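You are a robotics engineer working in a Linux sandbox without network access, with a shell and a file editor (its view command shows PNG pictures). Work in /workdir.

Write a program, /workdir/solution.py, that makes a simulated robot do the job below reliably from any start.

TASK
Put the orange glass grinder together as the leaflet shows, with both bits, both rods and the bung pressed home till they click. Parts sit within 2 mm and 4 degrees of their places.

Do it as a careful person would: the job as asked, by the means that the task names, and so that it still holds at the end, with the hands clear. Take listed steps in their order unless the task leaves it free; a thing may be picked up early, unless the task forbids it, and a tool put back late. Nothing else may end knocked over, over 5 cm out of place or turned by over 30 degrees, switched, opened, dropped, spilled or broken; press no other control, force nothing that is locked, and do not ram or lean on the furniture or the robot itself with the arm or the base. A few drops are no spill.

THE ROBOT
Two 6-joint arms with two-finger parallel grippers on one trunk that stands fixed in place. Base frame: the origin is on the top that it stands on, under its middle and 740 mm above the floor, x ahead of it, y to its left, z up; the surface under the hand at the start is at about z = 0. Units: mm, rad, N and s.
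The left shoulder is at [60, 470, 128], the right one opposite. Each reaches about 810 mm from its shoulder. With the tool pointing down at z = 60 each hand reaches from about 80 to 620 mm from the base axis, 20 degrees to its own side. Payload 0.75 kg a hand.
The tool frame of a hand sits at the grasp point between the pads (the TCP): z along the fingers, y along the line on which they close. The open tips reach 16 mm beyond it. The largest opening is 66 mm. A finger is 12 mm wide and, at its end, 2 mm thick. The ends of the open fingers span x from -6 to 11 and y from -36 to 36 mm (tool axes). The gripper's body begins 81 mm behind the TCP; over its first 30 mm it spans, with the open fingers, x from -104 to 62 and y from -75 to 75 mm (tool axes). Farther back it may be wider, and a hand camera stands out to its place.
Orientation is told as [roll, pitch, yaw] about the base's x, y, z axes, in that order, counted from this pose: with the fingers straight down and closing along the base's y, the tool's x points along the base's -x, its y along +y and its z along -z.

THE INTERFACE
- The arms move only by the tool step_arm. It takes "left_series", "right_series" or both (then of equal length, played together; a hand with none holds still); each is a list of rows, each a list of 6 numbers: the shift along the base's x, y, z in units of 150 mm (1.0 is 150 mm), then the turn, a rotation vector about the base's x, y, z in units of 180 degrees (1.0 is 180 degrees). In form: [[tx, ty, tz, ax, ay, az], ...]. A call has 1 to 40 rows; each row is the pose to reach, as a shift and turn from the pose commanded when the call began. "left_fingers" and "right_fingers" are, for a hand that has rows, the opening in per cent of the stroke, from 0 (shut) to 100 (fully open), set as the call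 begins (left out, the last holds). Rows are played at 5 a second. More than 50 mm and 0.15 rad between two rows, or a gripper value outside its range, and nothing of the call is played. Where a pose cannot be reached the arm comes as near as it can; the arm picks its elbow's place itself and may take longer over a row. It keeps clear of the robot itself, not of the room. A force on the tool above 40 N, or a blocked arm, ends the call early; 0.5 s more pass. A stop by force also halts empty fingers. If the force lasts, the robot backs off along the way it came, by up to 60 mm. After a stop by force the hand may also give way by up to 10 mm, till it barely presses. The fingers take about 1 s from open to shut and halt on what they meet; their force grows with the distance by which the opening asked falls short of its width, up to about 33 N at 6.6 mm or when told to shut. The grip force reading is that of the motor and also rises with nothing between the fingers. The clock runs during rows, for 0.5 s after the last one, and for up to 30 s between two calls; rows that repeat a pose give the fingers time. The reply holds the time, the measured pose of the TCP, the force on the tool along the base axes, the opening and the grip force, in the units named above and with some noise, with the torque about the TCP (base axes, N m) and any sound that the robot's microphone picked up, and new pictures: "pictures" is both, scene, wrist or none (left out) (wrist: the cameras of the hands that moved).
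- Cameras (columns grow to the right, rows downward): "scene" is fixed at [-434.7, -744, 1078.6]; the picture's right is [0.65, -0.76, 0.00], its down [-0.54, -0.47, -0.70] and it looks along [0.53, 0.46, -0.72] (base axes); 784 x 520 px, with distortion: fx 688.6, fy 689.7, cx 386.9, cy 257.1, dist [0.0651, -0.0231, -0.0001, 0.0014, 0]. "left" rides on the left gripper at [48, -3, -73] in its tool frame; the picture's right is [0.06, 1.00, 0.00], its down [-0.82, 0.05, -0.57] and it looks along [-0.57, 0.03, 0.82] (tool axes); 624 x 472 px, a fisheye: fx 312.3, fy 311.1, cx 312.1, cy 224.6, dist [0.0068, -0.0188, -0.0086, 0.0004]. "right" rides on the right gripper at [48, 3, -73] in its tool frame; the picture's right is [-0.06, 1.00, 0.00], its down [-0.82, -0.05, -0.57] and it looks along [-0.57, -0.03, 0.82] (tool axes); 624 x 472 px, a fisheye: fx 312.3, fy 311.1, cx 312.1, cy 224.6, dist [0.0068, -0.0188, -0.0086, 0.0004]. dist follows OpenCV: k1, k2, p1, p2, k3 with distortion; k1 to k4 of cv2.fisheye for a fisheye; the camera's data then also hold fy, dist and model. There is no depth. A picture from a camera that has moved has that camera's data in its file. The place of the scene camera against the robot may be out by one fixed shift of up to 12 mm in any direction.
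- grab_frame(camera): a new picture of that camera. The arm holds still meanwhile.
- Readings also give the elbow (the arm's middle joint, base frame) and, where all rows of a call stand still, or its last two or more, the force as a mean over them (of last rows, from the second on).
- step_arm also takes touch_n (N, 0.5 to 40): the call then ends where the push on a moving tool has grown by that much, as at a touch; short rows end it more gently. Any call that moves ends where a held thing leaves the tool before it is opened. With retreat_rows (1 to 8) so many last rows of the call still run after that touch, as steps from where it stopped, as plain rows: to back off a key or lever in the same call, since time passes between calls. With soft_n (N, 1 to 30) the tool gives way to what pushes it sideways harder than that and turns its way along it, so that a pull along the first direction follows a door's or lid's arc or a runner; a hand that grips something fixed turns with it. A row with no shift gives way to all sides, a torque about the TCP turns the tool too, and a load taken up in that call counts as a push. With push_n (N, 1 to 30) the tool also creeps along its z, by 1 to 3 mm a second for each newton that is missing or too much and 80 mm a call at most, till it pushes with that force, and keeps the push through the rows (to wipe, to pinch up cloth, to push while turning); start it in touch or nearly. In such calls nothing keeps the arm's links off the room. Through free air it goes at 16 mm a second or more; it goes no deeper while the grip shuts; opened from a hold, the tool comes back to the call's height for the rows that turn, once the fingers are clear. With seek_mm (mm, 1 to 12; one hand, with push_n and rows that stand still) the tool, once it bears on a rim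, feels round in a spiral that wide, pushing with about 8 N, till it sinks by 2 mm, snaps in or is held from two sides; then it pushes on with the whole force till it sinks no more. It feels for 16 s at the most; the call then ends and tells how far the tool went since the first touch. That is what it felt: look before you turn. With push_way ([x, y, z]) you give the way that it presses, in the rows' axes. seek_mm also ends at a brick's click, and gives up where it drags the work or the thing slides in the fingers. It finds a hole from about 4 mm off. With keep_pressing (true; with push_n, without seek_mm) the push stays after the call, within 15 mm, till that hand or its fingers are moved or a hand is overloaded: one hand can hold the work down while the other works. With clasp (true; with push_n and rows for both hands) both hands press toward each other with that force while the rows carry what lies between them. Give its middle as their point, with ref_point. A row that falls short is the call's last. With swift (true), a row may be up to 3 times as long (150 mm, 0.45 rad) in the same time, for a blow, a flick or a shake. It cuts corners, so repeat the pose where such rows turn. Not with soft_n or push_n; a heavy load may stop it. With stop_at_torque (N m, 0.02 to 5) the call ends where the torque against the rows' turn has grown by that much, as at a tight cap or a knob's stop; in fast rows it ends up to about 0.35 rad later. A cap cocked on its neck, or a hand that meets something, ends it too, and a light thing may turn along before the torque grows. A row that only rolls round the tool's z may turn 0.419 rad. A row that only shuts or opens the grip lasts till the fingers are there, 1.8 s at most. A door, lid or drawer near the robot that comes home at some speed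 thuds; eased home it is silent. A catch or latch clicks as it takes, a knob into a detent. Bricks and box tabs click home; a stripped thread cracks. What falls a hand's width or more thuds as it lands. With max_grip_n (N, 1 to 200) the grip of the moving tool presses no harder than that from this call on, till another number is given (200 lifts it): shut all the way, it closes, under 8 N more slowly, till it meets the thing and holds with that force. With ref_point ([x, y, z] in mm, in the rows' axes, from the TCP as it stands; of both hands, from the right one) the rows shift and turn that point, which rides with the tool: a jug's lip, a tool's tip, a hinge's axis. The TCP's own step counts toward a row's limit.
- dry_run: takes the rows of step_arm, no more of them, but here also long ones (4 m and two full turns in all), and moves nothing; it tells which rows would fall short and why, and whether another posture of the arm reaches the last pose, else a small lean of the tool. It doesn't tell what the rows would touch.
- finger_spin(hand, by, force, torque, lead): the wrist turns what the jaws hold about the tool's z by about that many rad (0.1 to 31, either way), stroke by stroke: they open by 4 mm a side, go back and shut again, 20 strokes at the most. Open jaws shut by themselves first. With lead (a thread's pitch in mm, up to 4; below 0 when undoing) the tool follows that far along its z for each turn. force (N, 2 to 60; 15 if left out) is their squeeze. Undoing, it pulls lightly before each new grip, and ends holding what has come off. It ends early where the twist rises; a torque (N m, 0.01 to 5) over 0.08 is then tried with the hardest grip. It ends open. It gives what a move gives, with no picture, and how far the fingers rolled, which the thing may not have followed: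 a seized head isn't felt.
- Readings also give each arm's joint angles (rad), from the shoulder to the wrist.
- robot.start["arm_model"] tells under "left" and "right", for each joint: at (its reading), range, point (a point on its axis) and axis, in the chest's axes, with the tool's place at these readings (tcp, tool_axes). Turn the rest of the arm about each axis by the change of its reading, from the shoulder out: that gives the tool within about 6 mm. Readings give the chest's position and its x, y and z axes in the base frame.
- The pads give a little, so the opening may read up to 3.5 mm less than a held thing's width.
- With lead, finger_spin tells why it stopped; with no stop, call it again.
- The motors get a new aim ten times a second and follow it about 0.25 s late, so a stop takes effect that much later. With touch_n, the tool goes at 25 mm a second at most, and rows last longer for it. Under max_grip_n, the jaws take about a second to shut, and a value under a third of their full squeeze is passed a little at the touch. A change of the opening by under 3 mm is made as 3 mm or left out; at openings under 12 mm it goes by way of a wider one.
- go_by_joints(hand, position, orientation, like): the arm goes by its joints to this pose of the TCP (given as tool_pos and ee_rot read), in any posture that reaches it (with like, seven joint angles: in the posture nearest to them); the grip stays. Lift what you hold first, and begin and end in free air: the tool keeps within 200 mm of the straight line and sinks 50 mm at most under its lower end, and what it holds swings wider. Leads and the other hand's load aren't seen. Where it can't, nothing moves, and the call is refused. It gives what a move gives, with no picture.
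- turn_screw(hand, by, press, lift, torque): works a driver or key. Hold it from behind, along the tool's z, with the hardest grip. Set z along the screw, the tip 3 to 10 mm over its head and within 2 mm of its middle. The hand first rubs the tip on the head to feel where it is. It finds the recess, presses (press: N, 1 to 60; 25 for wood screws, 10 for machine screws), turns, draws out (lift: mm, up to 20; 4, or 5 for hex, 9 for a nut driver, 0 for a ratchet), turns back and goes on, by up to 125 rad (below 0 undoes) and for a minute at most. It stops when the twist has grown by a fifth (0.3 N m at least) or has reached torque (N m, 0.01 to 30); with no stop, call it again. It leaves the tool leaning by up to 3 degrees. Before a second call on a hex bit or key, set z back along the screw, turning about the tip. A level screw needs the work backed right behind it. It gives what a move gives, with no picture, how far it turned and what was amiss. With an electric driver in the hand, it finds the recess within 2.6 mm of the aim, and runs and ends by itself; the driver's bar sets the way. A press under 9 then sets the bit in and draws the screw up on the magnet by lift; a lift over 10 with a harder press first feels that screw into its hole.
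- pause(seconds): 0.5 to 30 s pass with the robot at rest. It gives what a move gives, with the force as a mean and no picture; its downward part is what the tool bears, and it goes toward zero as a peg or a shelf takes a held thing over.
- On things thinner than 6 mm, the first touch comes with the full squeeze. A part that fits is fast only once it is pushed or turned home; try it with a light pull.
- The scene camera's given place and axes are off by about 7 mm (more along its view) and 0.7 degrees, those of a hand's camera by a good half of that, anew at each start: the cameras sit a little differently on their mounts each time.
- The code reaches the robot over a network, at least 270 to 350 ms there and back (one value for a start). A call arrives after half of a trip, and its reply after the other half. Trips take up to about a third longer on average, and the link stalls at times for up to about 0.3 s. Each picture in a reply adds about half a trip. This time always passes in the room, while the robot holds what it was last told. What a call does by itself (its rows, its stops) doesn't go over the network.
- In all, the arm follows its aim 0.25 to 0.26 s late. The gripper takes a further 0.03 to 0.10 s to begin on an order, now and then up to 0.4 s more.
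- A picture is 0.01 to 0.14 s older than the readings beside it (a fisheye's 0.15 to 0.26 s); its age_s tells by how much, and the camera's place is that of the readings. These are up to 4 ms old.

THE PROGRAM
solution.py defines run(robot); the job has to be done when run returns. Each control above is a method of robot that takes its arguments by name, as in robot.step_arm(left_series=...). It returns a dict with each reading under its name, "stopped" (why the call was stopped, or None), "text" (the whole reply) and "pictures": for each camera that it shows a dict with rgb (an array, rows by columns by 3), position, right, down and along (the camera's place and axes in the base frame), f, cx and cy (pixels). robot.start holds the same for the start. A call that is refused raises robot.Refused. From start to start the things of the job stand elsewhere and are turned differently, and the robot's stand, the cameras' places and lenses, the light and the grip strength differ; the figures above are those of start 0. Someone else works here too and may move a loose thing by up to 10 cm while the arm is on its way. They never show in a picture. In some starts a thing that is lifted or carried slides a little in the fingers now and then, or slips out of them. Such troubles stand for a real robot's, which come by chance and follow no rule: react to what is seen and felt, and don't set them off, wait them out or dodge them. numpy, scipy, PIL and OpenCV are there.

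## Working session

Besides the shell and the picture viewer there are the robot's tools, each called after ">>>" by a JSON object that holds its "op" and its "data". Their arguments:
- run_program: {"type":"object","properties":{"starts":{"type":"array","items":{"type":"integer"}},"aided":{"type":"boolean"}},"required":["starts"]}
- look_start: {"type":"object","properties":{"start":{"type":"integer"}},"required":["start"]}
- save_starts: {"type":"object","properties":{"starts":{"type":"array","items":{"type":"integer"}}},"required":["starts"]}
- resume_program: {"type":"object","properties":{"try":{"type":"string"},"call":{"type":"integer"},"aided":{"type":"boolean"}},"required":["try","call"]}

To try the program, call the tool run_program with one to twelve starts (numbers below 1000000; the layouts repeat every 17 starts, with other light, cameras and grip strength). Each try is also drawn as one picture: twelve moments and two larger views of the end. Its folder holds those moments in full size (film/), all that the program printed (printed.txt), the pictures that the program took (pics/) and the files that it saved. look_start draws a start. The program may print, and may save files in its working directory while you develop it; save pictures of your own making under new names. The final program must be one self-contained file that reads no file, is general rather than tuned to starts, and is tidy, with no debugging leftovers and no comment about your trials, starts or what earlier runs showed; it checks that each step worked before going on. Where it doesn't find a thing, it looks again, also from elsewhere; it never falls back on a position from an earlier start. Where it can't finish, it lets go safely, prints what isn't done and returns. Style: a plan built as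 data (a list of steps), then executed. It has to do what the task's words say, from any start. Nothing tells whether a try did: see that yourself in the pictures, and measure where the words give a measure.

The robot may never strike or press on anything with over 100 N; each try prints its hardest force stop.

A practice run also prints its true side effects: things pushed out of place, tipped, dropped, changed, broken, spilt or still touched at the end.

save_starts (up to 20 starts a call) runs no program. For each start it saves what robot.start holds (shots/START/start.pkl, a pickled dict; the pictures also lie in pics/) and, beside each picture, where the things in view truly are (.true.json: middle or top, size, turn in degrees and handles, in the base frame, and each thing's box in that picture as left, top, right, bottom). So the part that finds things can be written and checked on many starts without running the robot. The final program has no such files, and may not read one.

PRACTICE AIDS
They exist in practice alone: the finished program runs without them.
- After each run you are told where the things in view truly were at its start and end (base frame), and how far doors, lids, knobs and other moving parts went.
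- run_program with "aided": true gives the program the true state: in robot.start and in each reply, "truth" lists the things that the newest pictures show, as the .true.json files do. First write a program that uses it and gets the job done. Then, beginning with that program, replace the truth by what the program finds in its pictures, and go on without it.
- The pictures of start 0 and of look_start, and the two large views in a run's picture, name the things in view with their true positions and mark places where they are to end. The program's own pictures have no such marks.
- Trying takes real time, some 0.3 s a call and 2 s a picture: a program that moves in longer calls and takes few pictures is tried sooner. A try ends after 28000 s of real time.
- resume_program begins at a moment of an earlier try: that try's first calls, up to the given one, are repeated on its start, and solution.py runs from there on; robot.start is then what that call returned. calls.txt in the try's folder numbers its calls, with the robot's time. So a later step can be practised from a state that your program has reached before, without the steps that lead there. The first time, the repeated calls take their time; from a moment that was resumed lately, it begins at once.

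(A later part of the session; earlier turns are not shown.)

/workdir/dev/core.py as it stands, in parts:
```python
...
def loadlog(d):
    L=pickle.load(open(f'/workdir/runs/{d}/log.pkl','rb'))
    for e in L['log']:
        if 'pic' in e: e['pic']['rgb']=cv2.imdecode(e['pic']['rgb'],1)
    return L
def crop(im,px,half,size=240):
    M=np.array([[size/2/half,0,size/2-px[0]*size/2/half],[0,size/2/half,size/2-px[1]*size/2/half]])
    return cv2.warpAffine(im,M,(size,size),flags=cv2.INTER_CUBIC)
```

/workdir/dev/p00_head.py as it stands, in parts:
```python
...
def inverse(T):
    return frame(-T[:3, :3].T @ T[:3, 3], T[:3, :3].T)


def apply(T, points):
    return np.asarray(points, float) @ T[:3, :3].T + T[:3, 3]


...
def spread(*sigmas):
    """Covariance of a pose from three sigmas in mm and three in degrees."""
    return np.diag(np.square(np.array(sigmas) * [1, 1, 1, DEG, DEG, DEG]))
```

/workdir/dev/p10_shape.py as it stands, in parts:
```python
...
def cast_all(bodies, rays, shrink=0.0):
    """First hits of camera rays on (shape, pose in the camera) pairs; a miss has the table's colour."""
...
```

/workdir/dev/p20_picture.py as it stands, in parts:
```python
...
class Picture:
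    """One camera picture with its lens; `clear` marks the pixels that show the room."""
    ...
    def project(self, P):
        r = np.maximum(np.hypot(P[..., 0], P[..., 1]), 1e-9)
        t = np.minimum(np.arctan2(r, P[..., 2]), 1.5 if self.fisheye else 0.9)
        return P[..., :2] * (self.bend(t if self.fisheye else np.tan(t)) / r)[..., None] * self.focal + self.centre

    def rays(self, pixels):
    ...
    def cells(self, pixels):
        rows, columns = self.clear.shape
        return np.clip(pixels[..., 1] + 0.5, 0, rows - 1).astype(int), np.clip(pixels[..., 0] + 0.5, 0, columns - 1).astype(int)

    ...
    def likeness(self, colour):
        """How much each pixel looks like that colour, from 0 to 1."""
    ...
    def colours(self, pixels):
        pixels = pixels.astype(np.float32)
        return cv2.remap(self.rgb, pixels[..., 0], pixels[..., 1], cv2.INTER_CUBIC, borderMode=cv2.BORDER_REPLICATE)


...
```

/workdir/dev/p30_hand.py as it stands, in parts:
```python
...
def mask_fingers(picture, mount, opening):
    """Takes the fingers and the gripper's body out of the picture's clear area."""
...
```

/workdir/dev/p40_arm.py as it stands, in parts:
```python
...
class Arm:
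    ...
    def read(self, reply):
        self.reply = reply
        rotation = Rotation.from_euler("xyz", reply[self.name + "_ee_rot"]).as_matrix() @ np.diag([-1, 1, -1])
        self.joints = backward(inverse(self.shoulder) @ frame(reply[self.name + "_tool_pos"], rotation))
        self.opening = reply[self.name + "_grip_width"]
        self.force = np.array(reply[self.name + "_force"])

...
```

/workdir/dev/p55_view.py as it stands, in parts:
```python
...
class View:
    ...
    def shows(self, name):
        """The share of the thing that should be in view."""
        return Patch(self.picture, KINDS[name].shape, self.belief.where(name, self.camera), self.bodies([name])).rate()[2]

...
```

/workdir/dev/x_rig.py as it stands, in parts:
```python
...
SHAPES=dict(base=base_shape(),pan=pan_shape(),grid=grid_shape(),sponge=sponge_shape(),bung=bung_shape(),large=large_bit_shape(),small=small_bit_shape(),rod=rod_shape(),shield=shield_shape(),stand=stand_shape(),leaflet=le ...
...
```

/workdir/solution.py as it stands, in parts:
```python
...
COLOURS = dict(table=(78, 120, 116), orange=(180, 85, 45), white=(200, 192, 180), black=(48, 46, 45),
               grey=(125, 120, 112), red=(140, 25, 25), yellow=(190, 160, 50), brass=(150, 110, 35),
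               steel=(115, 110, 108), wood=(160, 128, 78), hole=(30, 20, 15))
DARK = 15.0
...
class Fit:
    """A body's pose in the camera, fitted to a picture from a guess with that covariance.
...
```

View /workdir/start0/pics/000_scene.png

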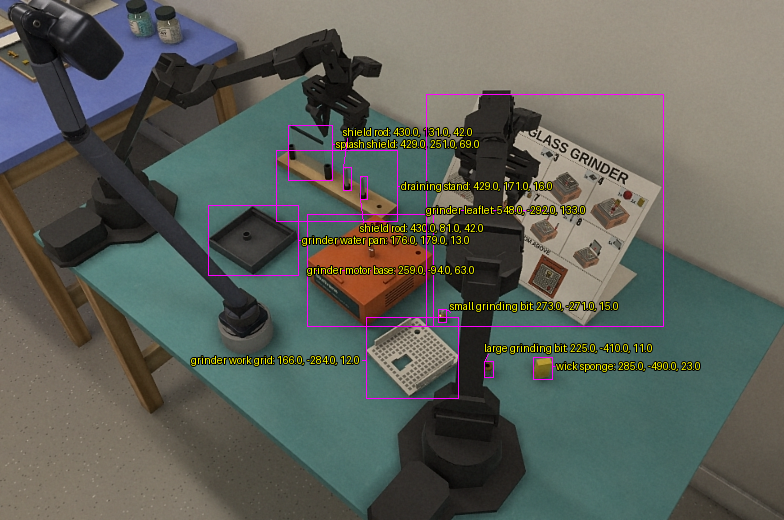

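```bash
cd /workdir && ls -lat tmp | head -70; cat tmp/truth.txt | awk '/^[0-9]/{printf "\n%s: ",$1; next} {gsub(/\[.*\]/,""); gsub(/\.0/,""); gsub(/grinder |grinding |draining |filler |splash |wick /,""); gsub(/ +/," "); printf "%s;",$0}'
```

```text
total 46864
-rw-r--r-- 1 agent agent 2963091 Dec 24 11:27 a.png
-rw-r--r-- 1 agent agent 2659970 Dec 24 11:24 m_sponge.png
-rw-r--r-- 1 agent agent 2758004 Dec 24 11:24 m_large.png
-rw-r--r-- 1 agent agent 2489975 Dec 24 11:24 m_small.png
-rw-r--r-- 1 agent agent 2994986 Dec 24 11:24 m_pan.png
-rw-r--r-- 1 agent agent 2607667 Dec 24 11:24 m_bung.png
-rw-r--r-- 1 agent agent 2857837 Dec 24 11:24 m_grid.png
-rw-r--r-- 1 agent agent 2650053 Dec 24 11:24 m_stand.png
-rw-r--r-- 1 agent agent 2775557 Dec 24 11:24 m_base.png
drwxr-xr-x 2 agent agent    4096 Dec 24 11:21 .
-rw-r--r-- 1 agent agent 2269253 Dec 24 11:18 b.png
-rw-r--r-- 1 agent agent 8448741 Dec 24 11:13 log.pkl
-rw-r--r-- 1 agent agent 2586165 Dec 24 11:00 c.png
drwxr-xr-x 8 agent agent    4096 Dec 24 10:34 ..
-rw-r--r-- 1 agent agent 2823609 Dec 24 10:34 m2.png
-rw-r--r-- 1 agent agent   13831 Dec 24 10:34 truth.txt
-rw-r--r-- 1 agent agent 3510089 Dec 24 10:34 m1.png
-rw-r--r-- 1 agent agent 3540035 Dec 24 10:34 m0.png

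0:  stand (429, 171, 16) -90 0; bung (366, -235, 10) -137 0; leaflet (548, -292, 133) -95 0; motor base (259, -94, 63) -96 0; water pan (176, 179, 13) 2 0; work grid (166, -284, 12) 79 0; large bit (225, -410, 11) 141 0; shield rod (430, 81, 42) -90 0; shield rod (430, 131, 42) -90 0; small bit (273, -271, 15) -64 0; shield (429, 251, 69) -90 0; sponge (285, -490, 23) 141 0;
1:  stand (378, 267, 16) -71 0; bung (397, -46, 10) 143 0; leaflet (569, -228, 133) -78 0; motor base (244, -48, 63) -155 0; water pan (117, 228, 13) -27 0; work grid (111, -276, 12) 76 0; large bit (274, -390, 11) -95 0; shield rod (391, 229, 42) -71 0; shield rod (407, 182, 42) -71 0; small bit (387, -225, 15) -29 0; shield (352, 343, 69) -71 0; sponge (277, -201, 23) 143 0;
2:  stand (352, 240, 16) -84 0; bung (99, 83, 10) 7 0; leaflet (550, -119, 133) -93 0; motor base (194, -37, 63) -91 0; water pan (144, 277, 13) -91 0; work grid (139, -283, 12) -20 0; large bit (381, -130, 11) -25 0; shield rod (356, 200, 42) -84 0; shield rod (361, 150, 42) -84 0; small bit (313, -421, 15) 36 0; shield (343, 319, 69) -84 0; sponge (283, -161, 23) -172 0;
3:  stand (389, 237, 16) -91 0; bung (436, 185, 11) 87 90; leaflet (519, -232, 133) -91 0; motor base (171, -6, 63) 173 0; water pan (208, 193, 13) 90 0; work grid (258, -251, 12) -114 0; large bit (206, -418, 11) 91 0; shield rod (389, 147, 42) -91 0; shield rod (389, 197, 42) -91 0; small bit (135, -176, 15) 34 0; shield (390, 317, 69) -91 0; sponge (63, -240, 23) -165 0;
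4:  stand (519, 233, 16) -75 0; bung (229, 74, 10) -65 0; leaflet (597, -214, 133) -93 0; motor base (315, -50, 63) -90 0; water pan (148, 245, 13) 124 0; work grid (56, -153, 12) 39 0; large bit (437, -308, 11) 71 0; shield rod (529, 195, 42) -75 0; shield rod (541, 146, 42) -75 0; small bit (234, -249, 15) -123 0; shield (499, 311, 69) -75 0; sponge (305, -191, 23) -154 0;
5:  stand (354, 270, 16) -109 0; bung (123, 90, 10) -45 0; leaflet (517, -269, 133) -97 0; motor base (191, -59, 63) -79 0; water pan (137, 271, 13) -174 0; work grid (199, -271, 12) -76 0; large bit (174, -392, 11) -74 0; shield rod (324, 185, 42) -109 0; shield rod (341, 233, 42) -109 0; small bit (321, -285, 15) 98 0; shield (381, 346, 69) -109 0; sponge (350, -232, 23) 84 0;
6:  stand (322, 264, 16) -88 0; bung (401, -34, 10) 37 0; leaflet (565, -228, 133) -101 0; motor base (252, -98, 63) -6 0; water pan (157, 198, 13) -95 0; work grid (323, -408, 12) -128 0; large bit (151, -267, 11) 116 0; shield rod (324, 224, 42) -88 0; shield rod (326, 174, 42) -88 0; small bit (395, -205, 15) -44 0; shield (319, 344, 69) -88 0; sponge (382, -87, 23) -9 0;
7:  stand (444, 250, 16) -81 0; bung (458, 41, 10) 0 0; leaflet (611, -89, 133) -90 0; motor base (291, -43, 63) -95 0; water pan (170, 274, 13) -129 0; work grid (199, -241, 12) -43 0; shield rod (450, 210, 42) -81 0; shield rod (457, 161, 42) -81 0; small bit (218, -418, 15) -119 0; shield (432, 329, 69) -81 0; sponge (263, -438, 23) -38 0;
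8:  stand (457, 372, 16) -86 0; bung (262, 1, 10) -127 0; leaflet (652, 22, 133) -87 0; motor base (398, 32, 63) 98 0; water pan (126, 191, 13) -42 0; work grid (247, -233, 12) 176 0; large bit (158, -92, 11) -19 0; shield rod (459, 332, 42) -86 0; shield rod (463, 282, 42) -86 0; small bit (264, -84, 15) 25 0; shield (451, 451, 69) -86 0; sponge (408, -338, 23) -93 0;
9:  stand (429, 272, 16) -92 0; bung (368, 389, 10) -51 0; leaflet (654, -215, 133) -90 0; motor base (343, -50, 63) -83 0; water pan (229, 180, 13) -39 0; work grid (281, -254, 12) -76 0; large bit (226, -361, 11) -9 0; shield rod (426, 182, 42) -92 0; shield rod (428, 232, 42) -92 0; small bit (119, -243, 15) -85 0; shield (432, 352, 69) -92 0; sponge (472, -182, 23) 41 0;
10:  stand (380, 271, 16) -100 0; bung (469, 298, 10) 17 0; leaflet (608, -200, 133) -83 0; motor base (260, -42, 63) -20 0; water pan (160, 191, 13) 35 0; work grid (214, -266, 12) 16 0; large bit (304, -456, 11) 119 0; shield rod (364, 182, 42) -100 0; shield rod (372, 232, 42) -100 0; small bit (359, -269, 15) 83 0; shield (394, 350, 69) -100 0; sponge (70, -316, 23) -84 0;
11:  stand (455, 358, 16) -70 0; bung (407, -68, 10) -130 0; motor base (230, 59, 63) 155 0; water pan (237, 284, 13) -175 0; work grid (80, -262, 12) 60 0; large bit (407, -297, 11) 97 0; shield rod (469, 321, 42) -70 0; shield rod (486, 274, 42) -70 0; small bit (126, -129, 15) 147 0; shield (427, 433, 69) -70 0; sponge (484, -18, 23) -121 0;
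12:  stand (332, 135, 16) -95 0; bung (235, 355, 10) 10 0; leaflet (537, -109, 133) -96 0; motor base (173, 2, 63) -91 0; water pan (88, 250, 13) 98 0; work grid (225, -198, 12) -45 0; large bit (70, -274, 11) 7 0; shield rod (325, 45, 42) -95 0; shield rod (329, 95, 42) -95 0; small bit (384, -351, 15) -146 0; shield (339, 214, 69) -95 0; sponge (38, -117, 23) 122 0;
13:  stand (289, 379, 16) -87 0; bung (218, 232, 10) 175 0; motor base (177, 54, 63) -85 0; water pan (-28, 287, 13) -95 0; work grid (226, -200, 12) -133 0; large bit (269, -374, 11) 51 0; shield rod (291, 339, 42) -87 0; shield rod (294, 289, 42) -87 0; small bit (-7, -254, 15) 35 0; shield (285, 459, 69) -87 0; sponge (48, -170, 23) -157 0;
14:  stand (348, 328, 16) -92 0; bung (429, 410, 10) 86 0; leaflet (558, -28, 133) -88 0; motor base (282, 36, 63) -100 0; water pan (99, 258, 13) 132 0; work grid (255, -193, 12) -78 0; large bit (42, -126, 11) -40 0; shield rod (345, 238, 42) -92 0; shield rod (347, 288, 42) -92 0; small bit (336, -371, 15) -47 0; shield (351, 408, 69) -92 0; sponge (420, -314, 23) -176 0;
15:  stand (393, 241, 16) -89 0; bung (356, 128, 10) 138 45; leaflet (552, -31, 133) -86 0; motor base (206, 21, 63) -169 0; water pan (194, 285, 13) -14 0; work grid (292, -180, 12) 92 0; large bit (407, -142, 11) 40 0; shield rod (393, 201, 42) -89 0; shield rod (395, 151, 42) -89 0; small bit (311, -295, 15) 125 0; shield (391, 321, 69) -89 0; sponge (235, -320, 23) 25 0;
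16:  stand (322, 258, 16) -83 0; bung (394, 41, 10) 101 0; leaflet (547, -155, 133) -89 0; motor base (210, -46, 63) -86 0; water pan (68, 167, 13) 51 0; work grid (361, -231, 12) 97 0; large bit (116, -202, 11) 89 0; shield rod (327, 219, 42) -83 0; shield rod (333, 169, 42) -83 0; small bit (112, -329, 15) 137 0; shield (311, 338, 69) -83 0; sponge (171, -342, 23) 57 0;
```

```bash
cd /workdir/dev && export OMP_NUM_THREADS=1 && cat > t1.py <<'E'
from core import *
best=[]
for st in (0,1,2,5,6,10,15):
    L=loadlog(f'007_start{st}')
    for i,e in enumerate(L['log']):
        p=Picture(e['pic']); c=inverse(p.read)@L['th']['leaflet']
        P=apply(c,[(-210,0,0),(210,0,0),(210,0,297),(-210,0,297)]); px=p.project(P)
        if (px>0).all() and (px[:,0]<624).all() and (px[:,1]<330).all(): best.append((cv2.contourArea(px.astype(np.float32)),st,i))
print(sorted(best)[-5:])
import glob
print(glob.glob('/workdir/runs/00[2-6]*/*')[:30])
E
python t1.py; ls /workdir/runs/00[2-6]*/pics | head -50
```

```text
[(77037.02281898026, 5, 9)]
['/workdir/runs/005_start1/film', '/workdir/runs/005_start1/calls.txt', '/workdir/runs/005_start1/solution.py', '/workdir/runs/005_start1/printed.txt', '/workdir/runs/005_start1/pics', '/workdir/runs/005_start1/log.pkl', '/workdir/runs/005_start1/film.png', '/workdir/runs/006_start2/film', '/workdir/runs/006_start2/calls.txt', '/workdir/runs/006_start2/solution.py', '/workdir/runs/006_start2/printed.txt', '/workdir/runs/006_start2/pics', '/workdir/runs/006_start2/log.pkl', '/workdir/runs/006_start2/film.png', '/workdir/runs/004_start1/film', '/workdir/runs/004_start1/calls.txt', '/workdir/runs/004_start1/solution.py', '/workdir/runs/004_start1/printed.txt', '/workdir/runs/004_start1/pics', '/workdir/runs/004_start1/log.pkl', '/workdir/runs/004_start1/film.png',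 '/workdir/runs/002_start1/pics', '/workdir/runs/003_start1/film', '/workdir/runs/003_start1/calls.txt', '/workdir/runs/003_start1/solution.py', '/workdir/runs/003_start1/printed.txt', '/workdir/runs/003_start1/pics', '/workdir/runs/003_start1/log.pkl', '/workdir/runs/003_start1/film.png', '/workdir/runs/006_start13/film']
/workdir/runs/002_start1/pics:
000_left.json
000_left.png
000_right.json
000_right.png
000_scene.json
000_scene.png

/workdir/runs/003_start1/pics:
000_left.json
000_left.png
000_right.json
000_right.png
000_scene.json
000_scene.png
002_right.json
002_right.png
005_right.json
005_right.png
007_right.json
007_right.png
010_right.json
010_right.png
012_right.json
012_right.png
015_right.json
015_right.png
018_right.json
018_right.png
020_right.json
020_right.png
023_right.json
023_right.png
025_right.json
025_right.png

/workdir/runs/004_start1/pics:
000_left.json
000_left.png
000_right.json
000_right.png
000_scene.json
000_scene.png
006_right.json
006_right.png
010_right.json
010_right.png
013_right.json
013_right.png
018_right.json
```

```bash
cd /workdir/dev && export OMP_NUM_THREADS=1 && cat > t1.py <<'E'
from core import *
L=loadlog('007_start5'); e=L['log'][9]; p=Picture(e['pic']); c=inverse(p.read)@L['th']['leaflet']
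x,z=np.meshgrid(np.linspace(-240,240,1300),np.linspace(320,-20,920))
px=p.project(apply(c,np.stack([x,0*x-2,z],-1)))
cv2.imwrite('../tmp/a.png',cv2.convertScaleAbs(p.colours(px)[:,:,::-1],alpha=1.4))
E
python t1.py
```

```text
(no output)
```

View /workdir/tmp/a.png

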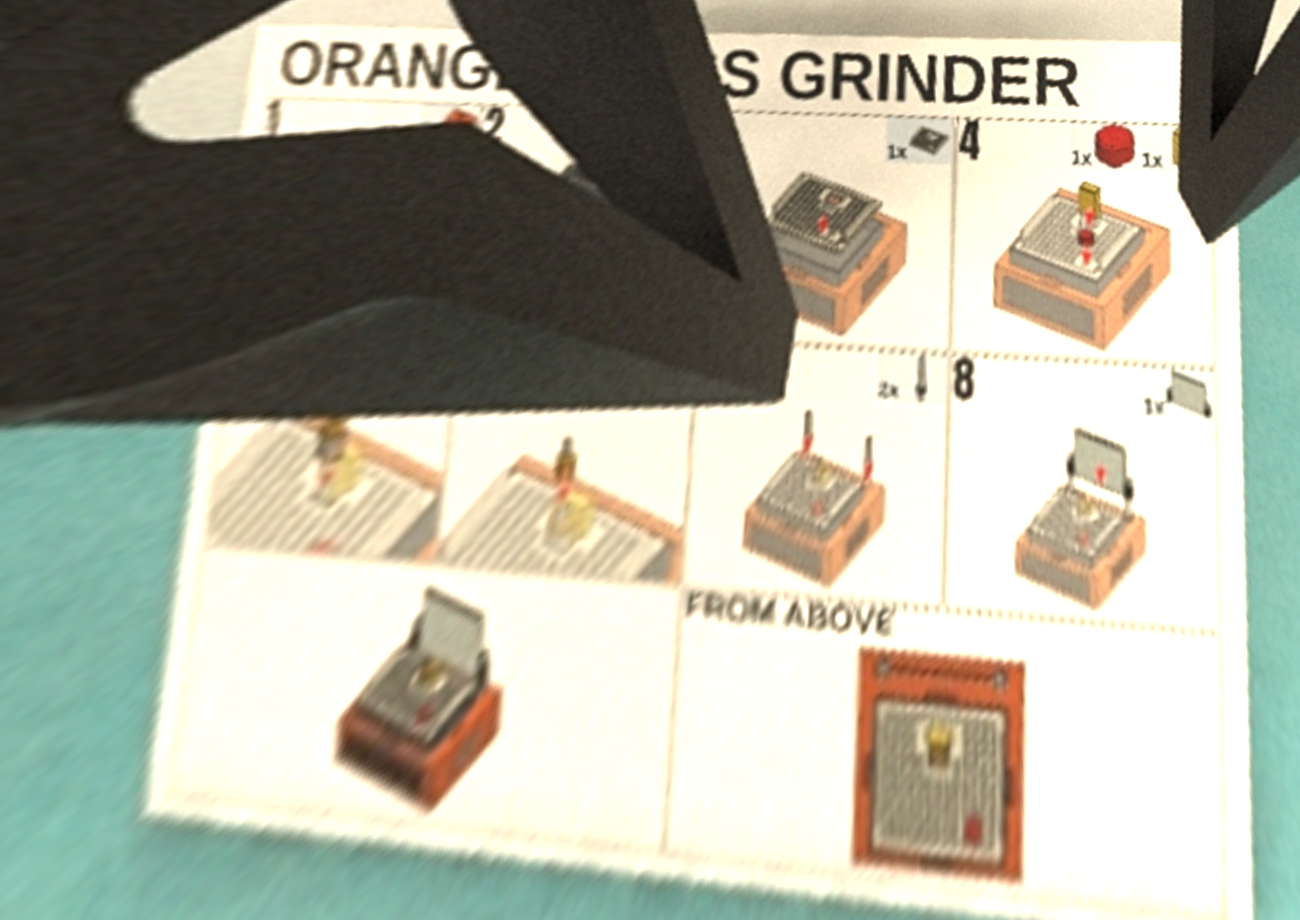

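```bash
cd /workdir/dev && export OMP_NUM_THREADS=1 && cat > t1.py <<'E'
from core import *
rows=[]
for st in (0,1,2,3,4,5,6,10,15):
    L=loadlog(f'007_start{st}'); gain={}
    for h in('left','right'):
        c=np.concatenate([e['pic']['rgb'].reshape(-1,3)[::7] for e in L['log'] if e['h']==h and e['tag']=='survey']).astype(float); gain[h]=np.array(COLOURS['table'][:3])/np.median(c[(c[:,1]>1.2*c[:,0]+3)&(c[:,2]>1.15*c[:,0])],0)
    row=[]
    for tag in('large','small','bung','sponge','rod1'):
        es=[e for e in L['log'] if e['tag']==tag][:2]
        for e in es:
            p=Picture(e['pic'],gain[e['h']]); c=inverse(p.read)@L['th'][tag]; P=apply(c,(0,0,12 if tag!='rod1' else 40)); px=p.project(P)
            if tag in('large','small','bung','sponge'):
                m=np.max([p.likeness(k) for k in (['red'] if tag=='bung' else YELLOWS)],0); v,u=np.mgrid[:472,:624]; w=(m>.5)*(np.hypot(u-px[0],v-px[1])<45)
                if w.sum(): px=np.array([u[w].mean(),v[w].mean()])
            row.append(crop(cv2.convertScaleAbs(p.rgb[:,:,::-1],alpha=1.4),px,(45 if tag in('large','small','bung') else 70 if tag=='sponge' else 90),150))
        row+=[np.zeros((150,150,3),np.uint8)]*(2-len(es))
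    rows.append(np.hstack(row))
cv2.imwrite('../tmp/a.png',np.vstack(rows))
E
python t1.py
```

```text
(no output)
```

View /workdir/tmp/a.png

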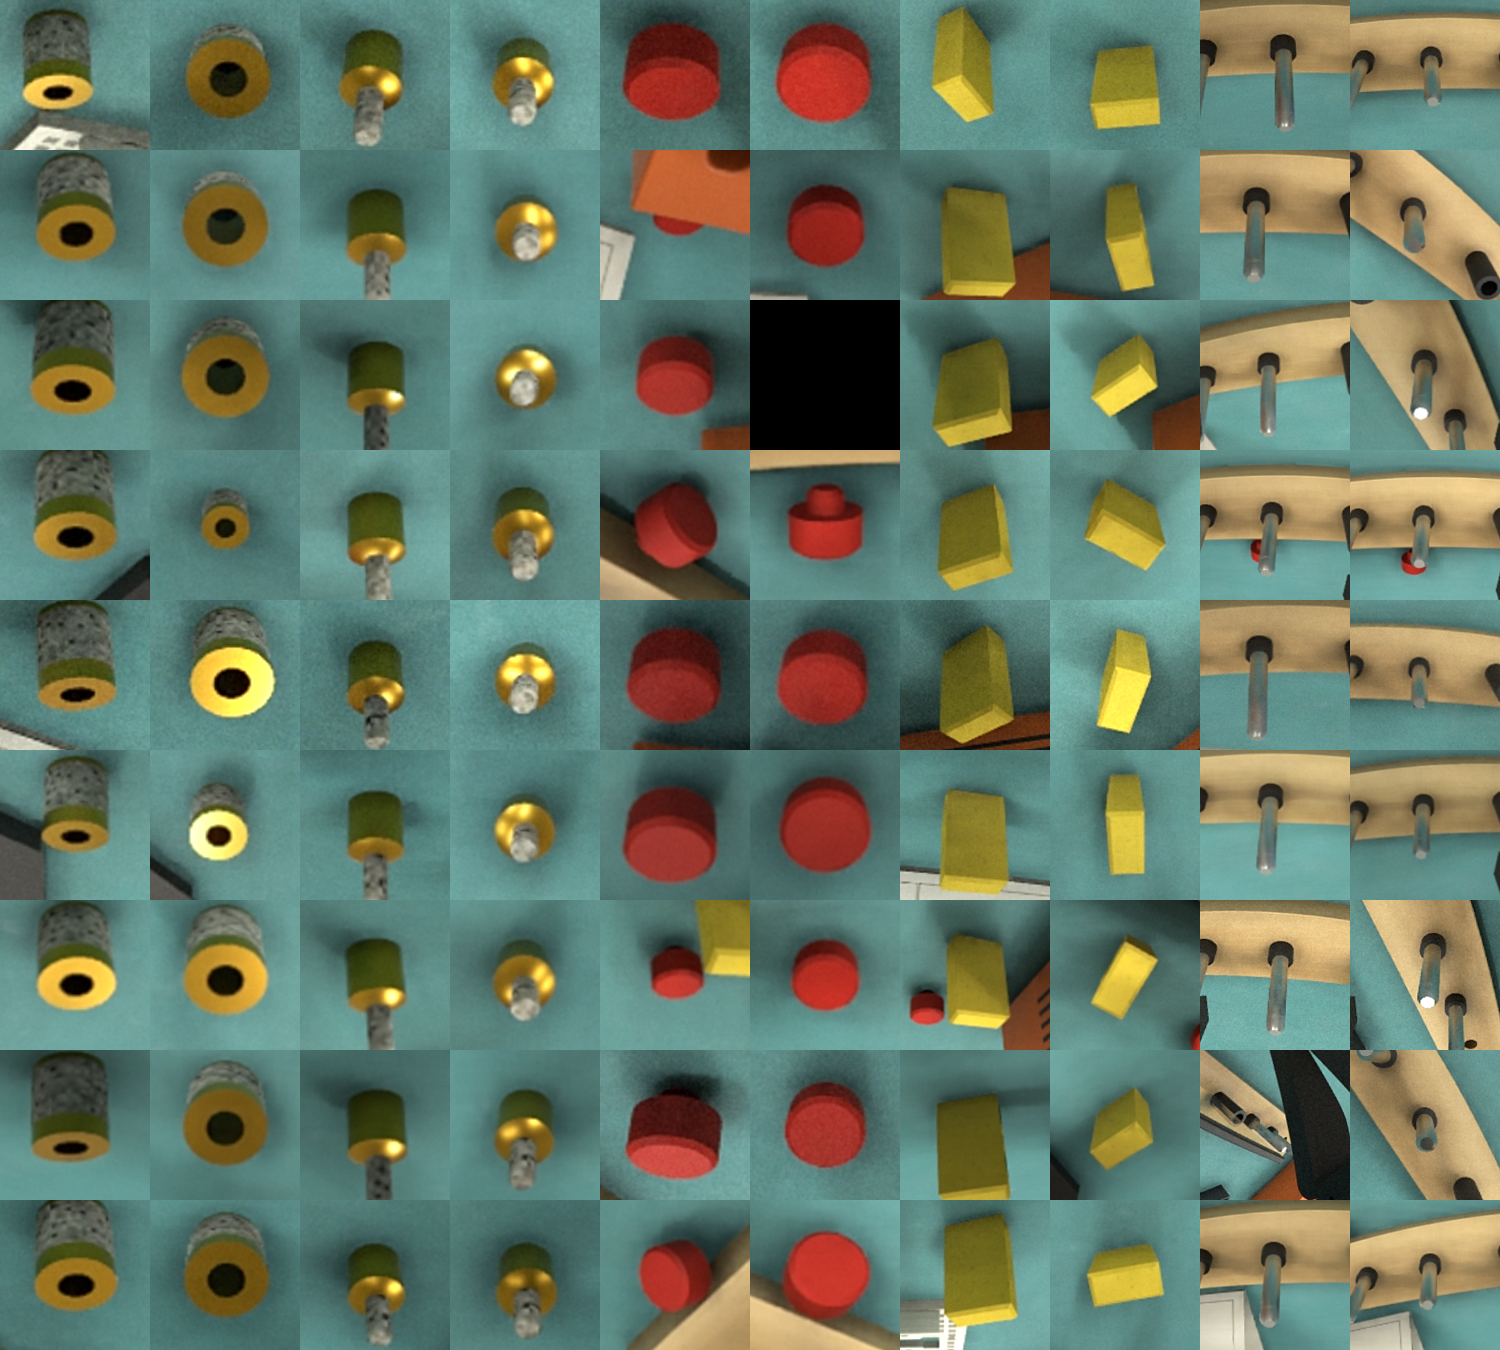

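```bash
cd /workdir/dev && export OMP_NUM_THREADS=1 && cat > t2.py <<'E'
from core import *
import collections
exec(open('x_rig.py').read())
S=collections.defaultdict(list); fits=[]
for st in (0,1,2,3,4,5,6,7,8,9,10,15):
    L=loadlog(f'007_start{st}'); gain={}
    for h in('left','right'):
        c=np.concatenate([e['pic']['rgb'].reshape(-1,3)[::7] for e in L['log'] if e['h']==h and e['tag']=='survey']).astype(float); gain[h]=np.array(COLOURS['table'][:3])/np.median(c[(c[:,1]>1.2*c[:,0]+3)&(c[:,2]>1.15*c[:,0])],0)
    for e in L['log']:
        tag=e['tag']
        if tag not in('large','small','bung','sponge','rod1') or (tag=='bung' and st in(3,15,8,9)): continue
        p=Picture(e['pic'],gain[e['h']]); mask_fingers(p,e['M'],66); c=inverse(p.read)@L['th'][tag]; sh=SHAPES[tag.rstrip('1')]
        oth=[(SHAPES[n.rstrip('12')],inverse(p.read)@T) for n,T in L['th'].items() if n!=tag]
        f=Fit(p,sh,c,spread(9,9,5,3,3,3),oth if tag=='rod1' else (),p.read[2,:3])
        if f.score<.55: continue
        px=p.project(apply(f.pose,np.mean(sh.bounds,0))); v,u=np.mgrid[-70:70:2,-70:70:2]; pix=np.c_[u.ravel(),v.ravel()]+px; pix=pix[p.shows(pix)]
        t,_,col=cast_all([(sh,f.pose)],p.rays(pix)); ok=np.isfinite(t)
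        for d in((1.5,0),(-1.5,0),(0,1.5),(0,-1.5)):
            t2,_,c2=cast_all([(sh,f.pose)],p.rays(pix+d)); ok&=np.isfinite(t2)&(c2==col)
        seen=cv2.GaussianBlur(p.rgb,(3,3),.7)[p.cells(pix)]
        for k in np.unique(col[ok]):
            m=ok&(col==k); 
            if m.sum()>8: S[tag,NAMES[k]].append((seen[m],p.likeness(NAMES[k])[p.cells(pix[m])].mean()))
for k,v in S.items():
    a=np.concatenate([x[0][np.random.default_rng(0).integers(0,len(x[0]),100)] for x in v]); lg=np.log(a+DARK)
    P=lambda x:np.percentile(x,[3,15,50,85,97])
    print(k,len(v),'like',np.percentile([x[1] for x in v],[5,50]),'med',np.median(a,0).round(),'rg',P(lg[:,0]-lg[:,1]),'gb',P(lg[:,1]-lg[:,2]),'lev',P(a.sum(1)/sum(COLOURS[k[1]][:3])))
print({k:(np.log((c[0]+15)/(c[1]+15)).round(2),np.log((c[1]+15)/(c[2]+15)).round(2)) for k,c in COLOURS.items()})
E
python t2.py
```

```text
('rod1', 'black') 12 like [0.7  0.79] med [30. 28. 23.] rg [-0.02  0.01  0.05  0.1   0.14] gb [0.04 0.06 0.11 0.18 0.27] lev [0.34 0.42 0.52 0.63 0.77]
('rod1', 'steel') 12 like [0.61 0.7 ] med [73. 78. 69.] rg [-0.25 -0.18 -0.04  0.1   0.16] gb [0.   0.04 0.09 0.23 0.34] lev [0.6  0.74 0.85 1.   1.38]
('sponge', 'yellow') 22 like [0.85 0.96] med [108.  98.  31.] rg [0.03 0.05 0.09 0.12 0.13] gb [0.72 0.83 0.9  0.95 0.99] lev [0.39 0.48 0.67 0.97 1.12]
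('bung', 'red') 13 like [0.54 0.71] med [108.  30.  24.] rg [0.65 0.83 0.95 1.1  1.17] gb [0.08 0.1  0.13 0.18 0.2 ] lev [0.35 0.46 0.87 1.02 1.18]
('large', 'brass') 20 like [0.29 0.79] med [105.  81.  27.] rg [0.15 0.2  0.23 0.25 0.26] gb [0.53 0.66 0.88 0.96 1.02] lev [0.54 0.6  0.82 1.   1.6 ]
('large', 'hole') 20 like [0.07 0.18] med [12.  9.  1.] rg [-0.16 -0.07  0.13  0.26  0.33] gb [0.03 0.11 0.35 0.54 0.71] lev [0.06 0.13 0.42 0.89 1.26]
('small', 'grit') 12 like [0.94 0.97] med [89. 90. 78.] rg [-0.06 -0.03 -0.    0.02  0.03] gb [0.08 0.09 0.11 0.13 0.18] lev [0.53 0.71 1.01 1.43 1.64]
('small', 'brass') 12 like [0.59 0.66] med [99. 75. 23.] rg [0.09 0.19 0.23 0.25 0.28] gb [0.56 0.76 0.92 1.01 1.06] lev [0.54 0.61 0.74 1.3  1.84]
('small', 'olive') 11 like [0.08 0.62] med [42. 51. 16.] rg [-0.22 -0.17 -0.13 -0.09 -0.02] gb [0.23 0.43 0.69 0.88 0.94] lev [0.54 0.67 0.86 1.05 1.23]
('large', 'grit') 18 like [0.99 1.  ] med [59. 63. 55.] rg [-0.09 -0.07 -0.05 -0.03 -0.02] gb [0.08 0.09 0.1  0.12 0.15] lev [0.41 0.52 0.7  0.87 0.99]
('large', 'olive') 15 like [0.05 0.7 ] med [50. 55. 18.] rg [-0.15 -0.12 -0.08 -0.03  0.05] gb [0.32 0.46 0.72 0.9  0.98] lev [0.59 0.82 0.95 1.17 1.3 ]
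{'table': (np.float64(-0.36), np.float64(0.03)), 'orange': (np.float64(0.54), np.float64(0.45)), 'white': (np.float64(0.0), np.float64(0.09)), 'black': (np.float64(-0.01), np.float64(0.05)), 'grey': (np.float64(0.0), np.float64(0.09)), 'grit': (np.float64(-0.05), np.float64(0.12)), 'red': (np.float64(1.0), np.float64(0.15)), 'yellow': (np.float64(0.1), np.float64(0.95)), 'brass': (np.float64(0.21), np.float64(0.89)), 'olive': (np.float64(-0.04), np.float64(0.86)), 'steel': (np.float64(-0.05), np.float64(0.08)), 'wood': (np.float64(0.14), np.float64(0.3)), 'hole': (np.float64(0.03), np.float64(0.19))}
```

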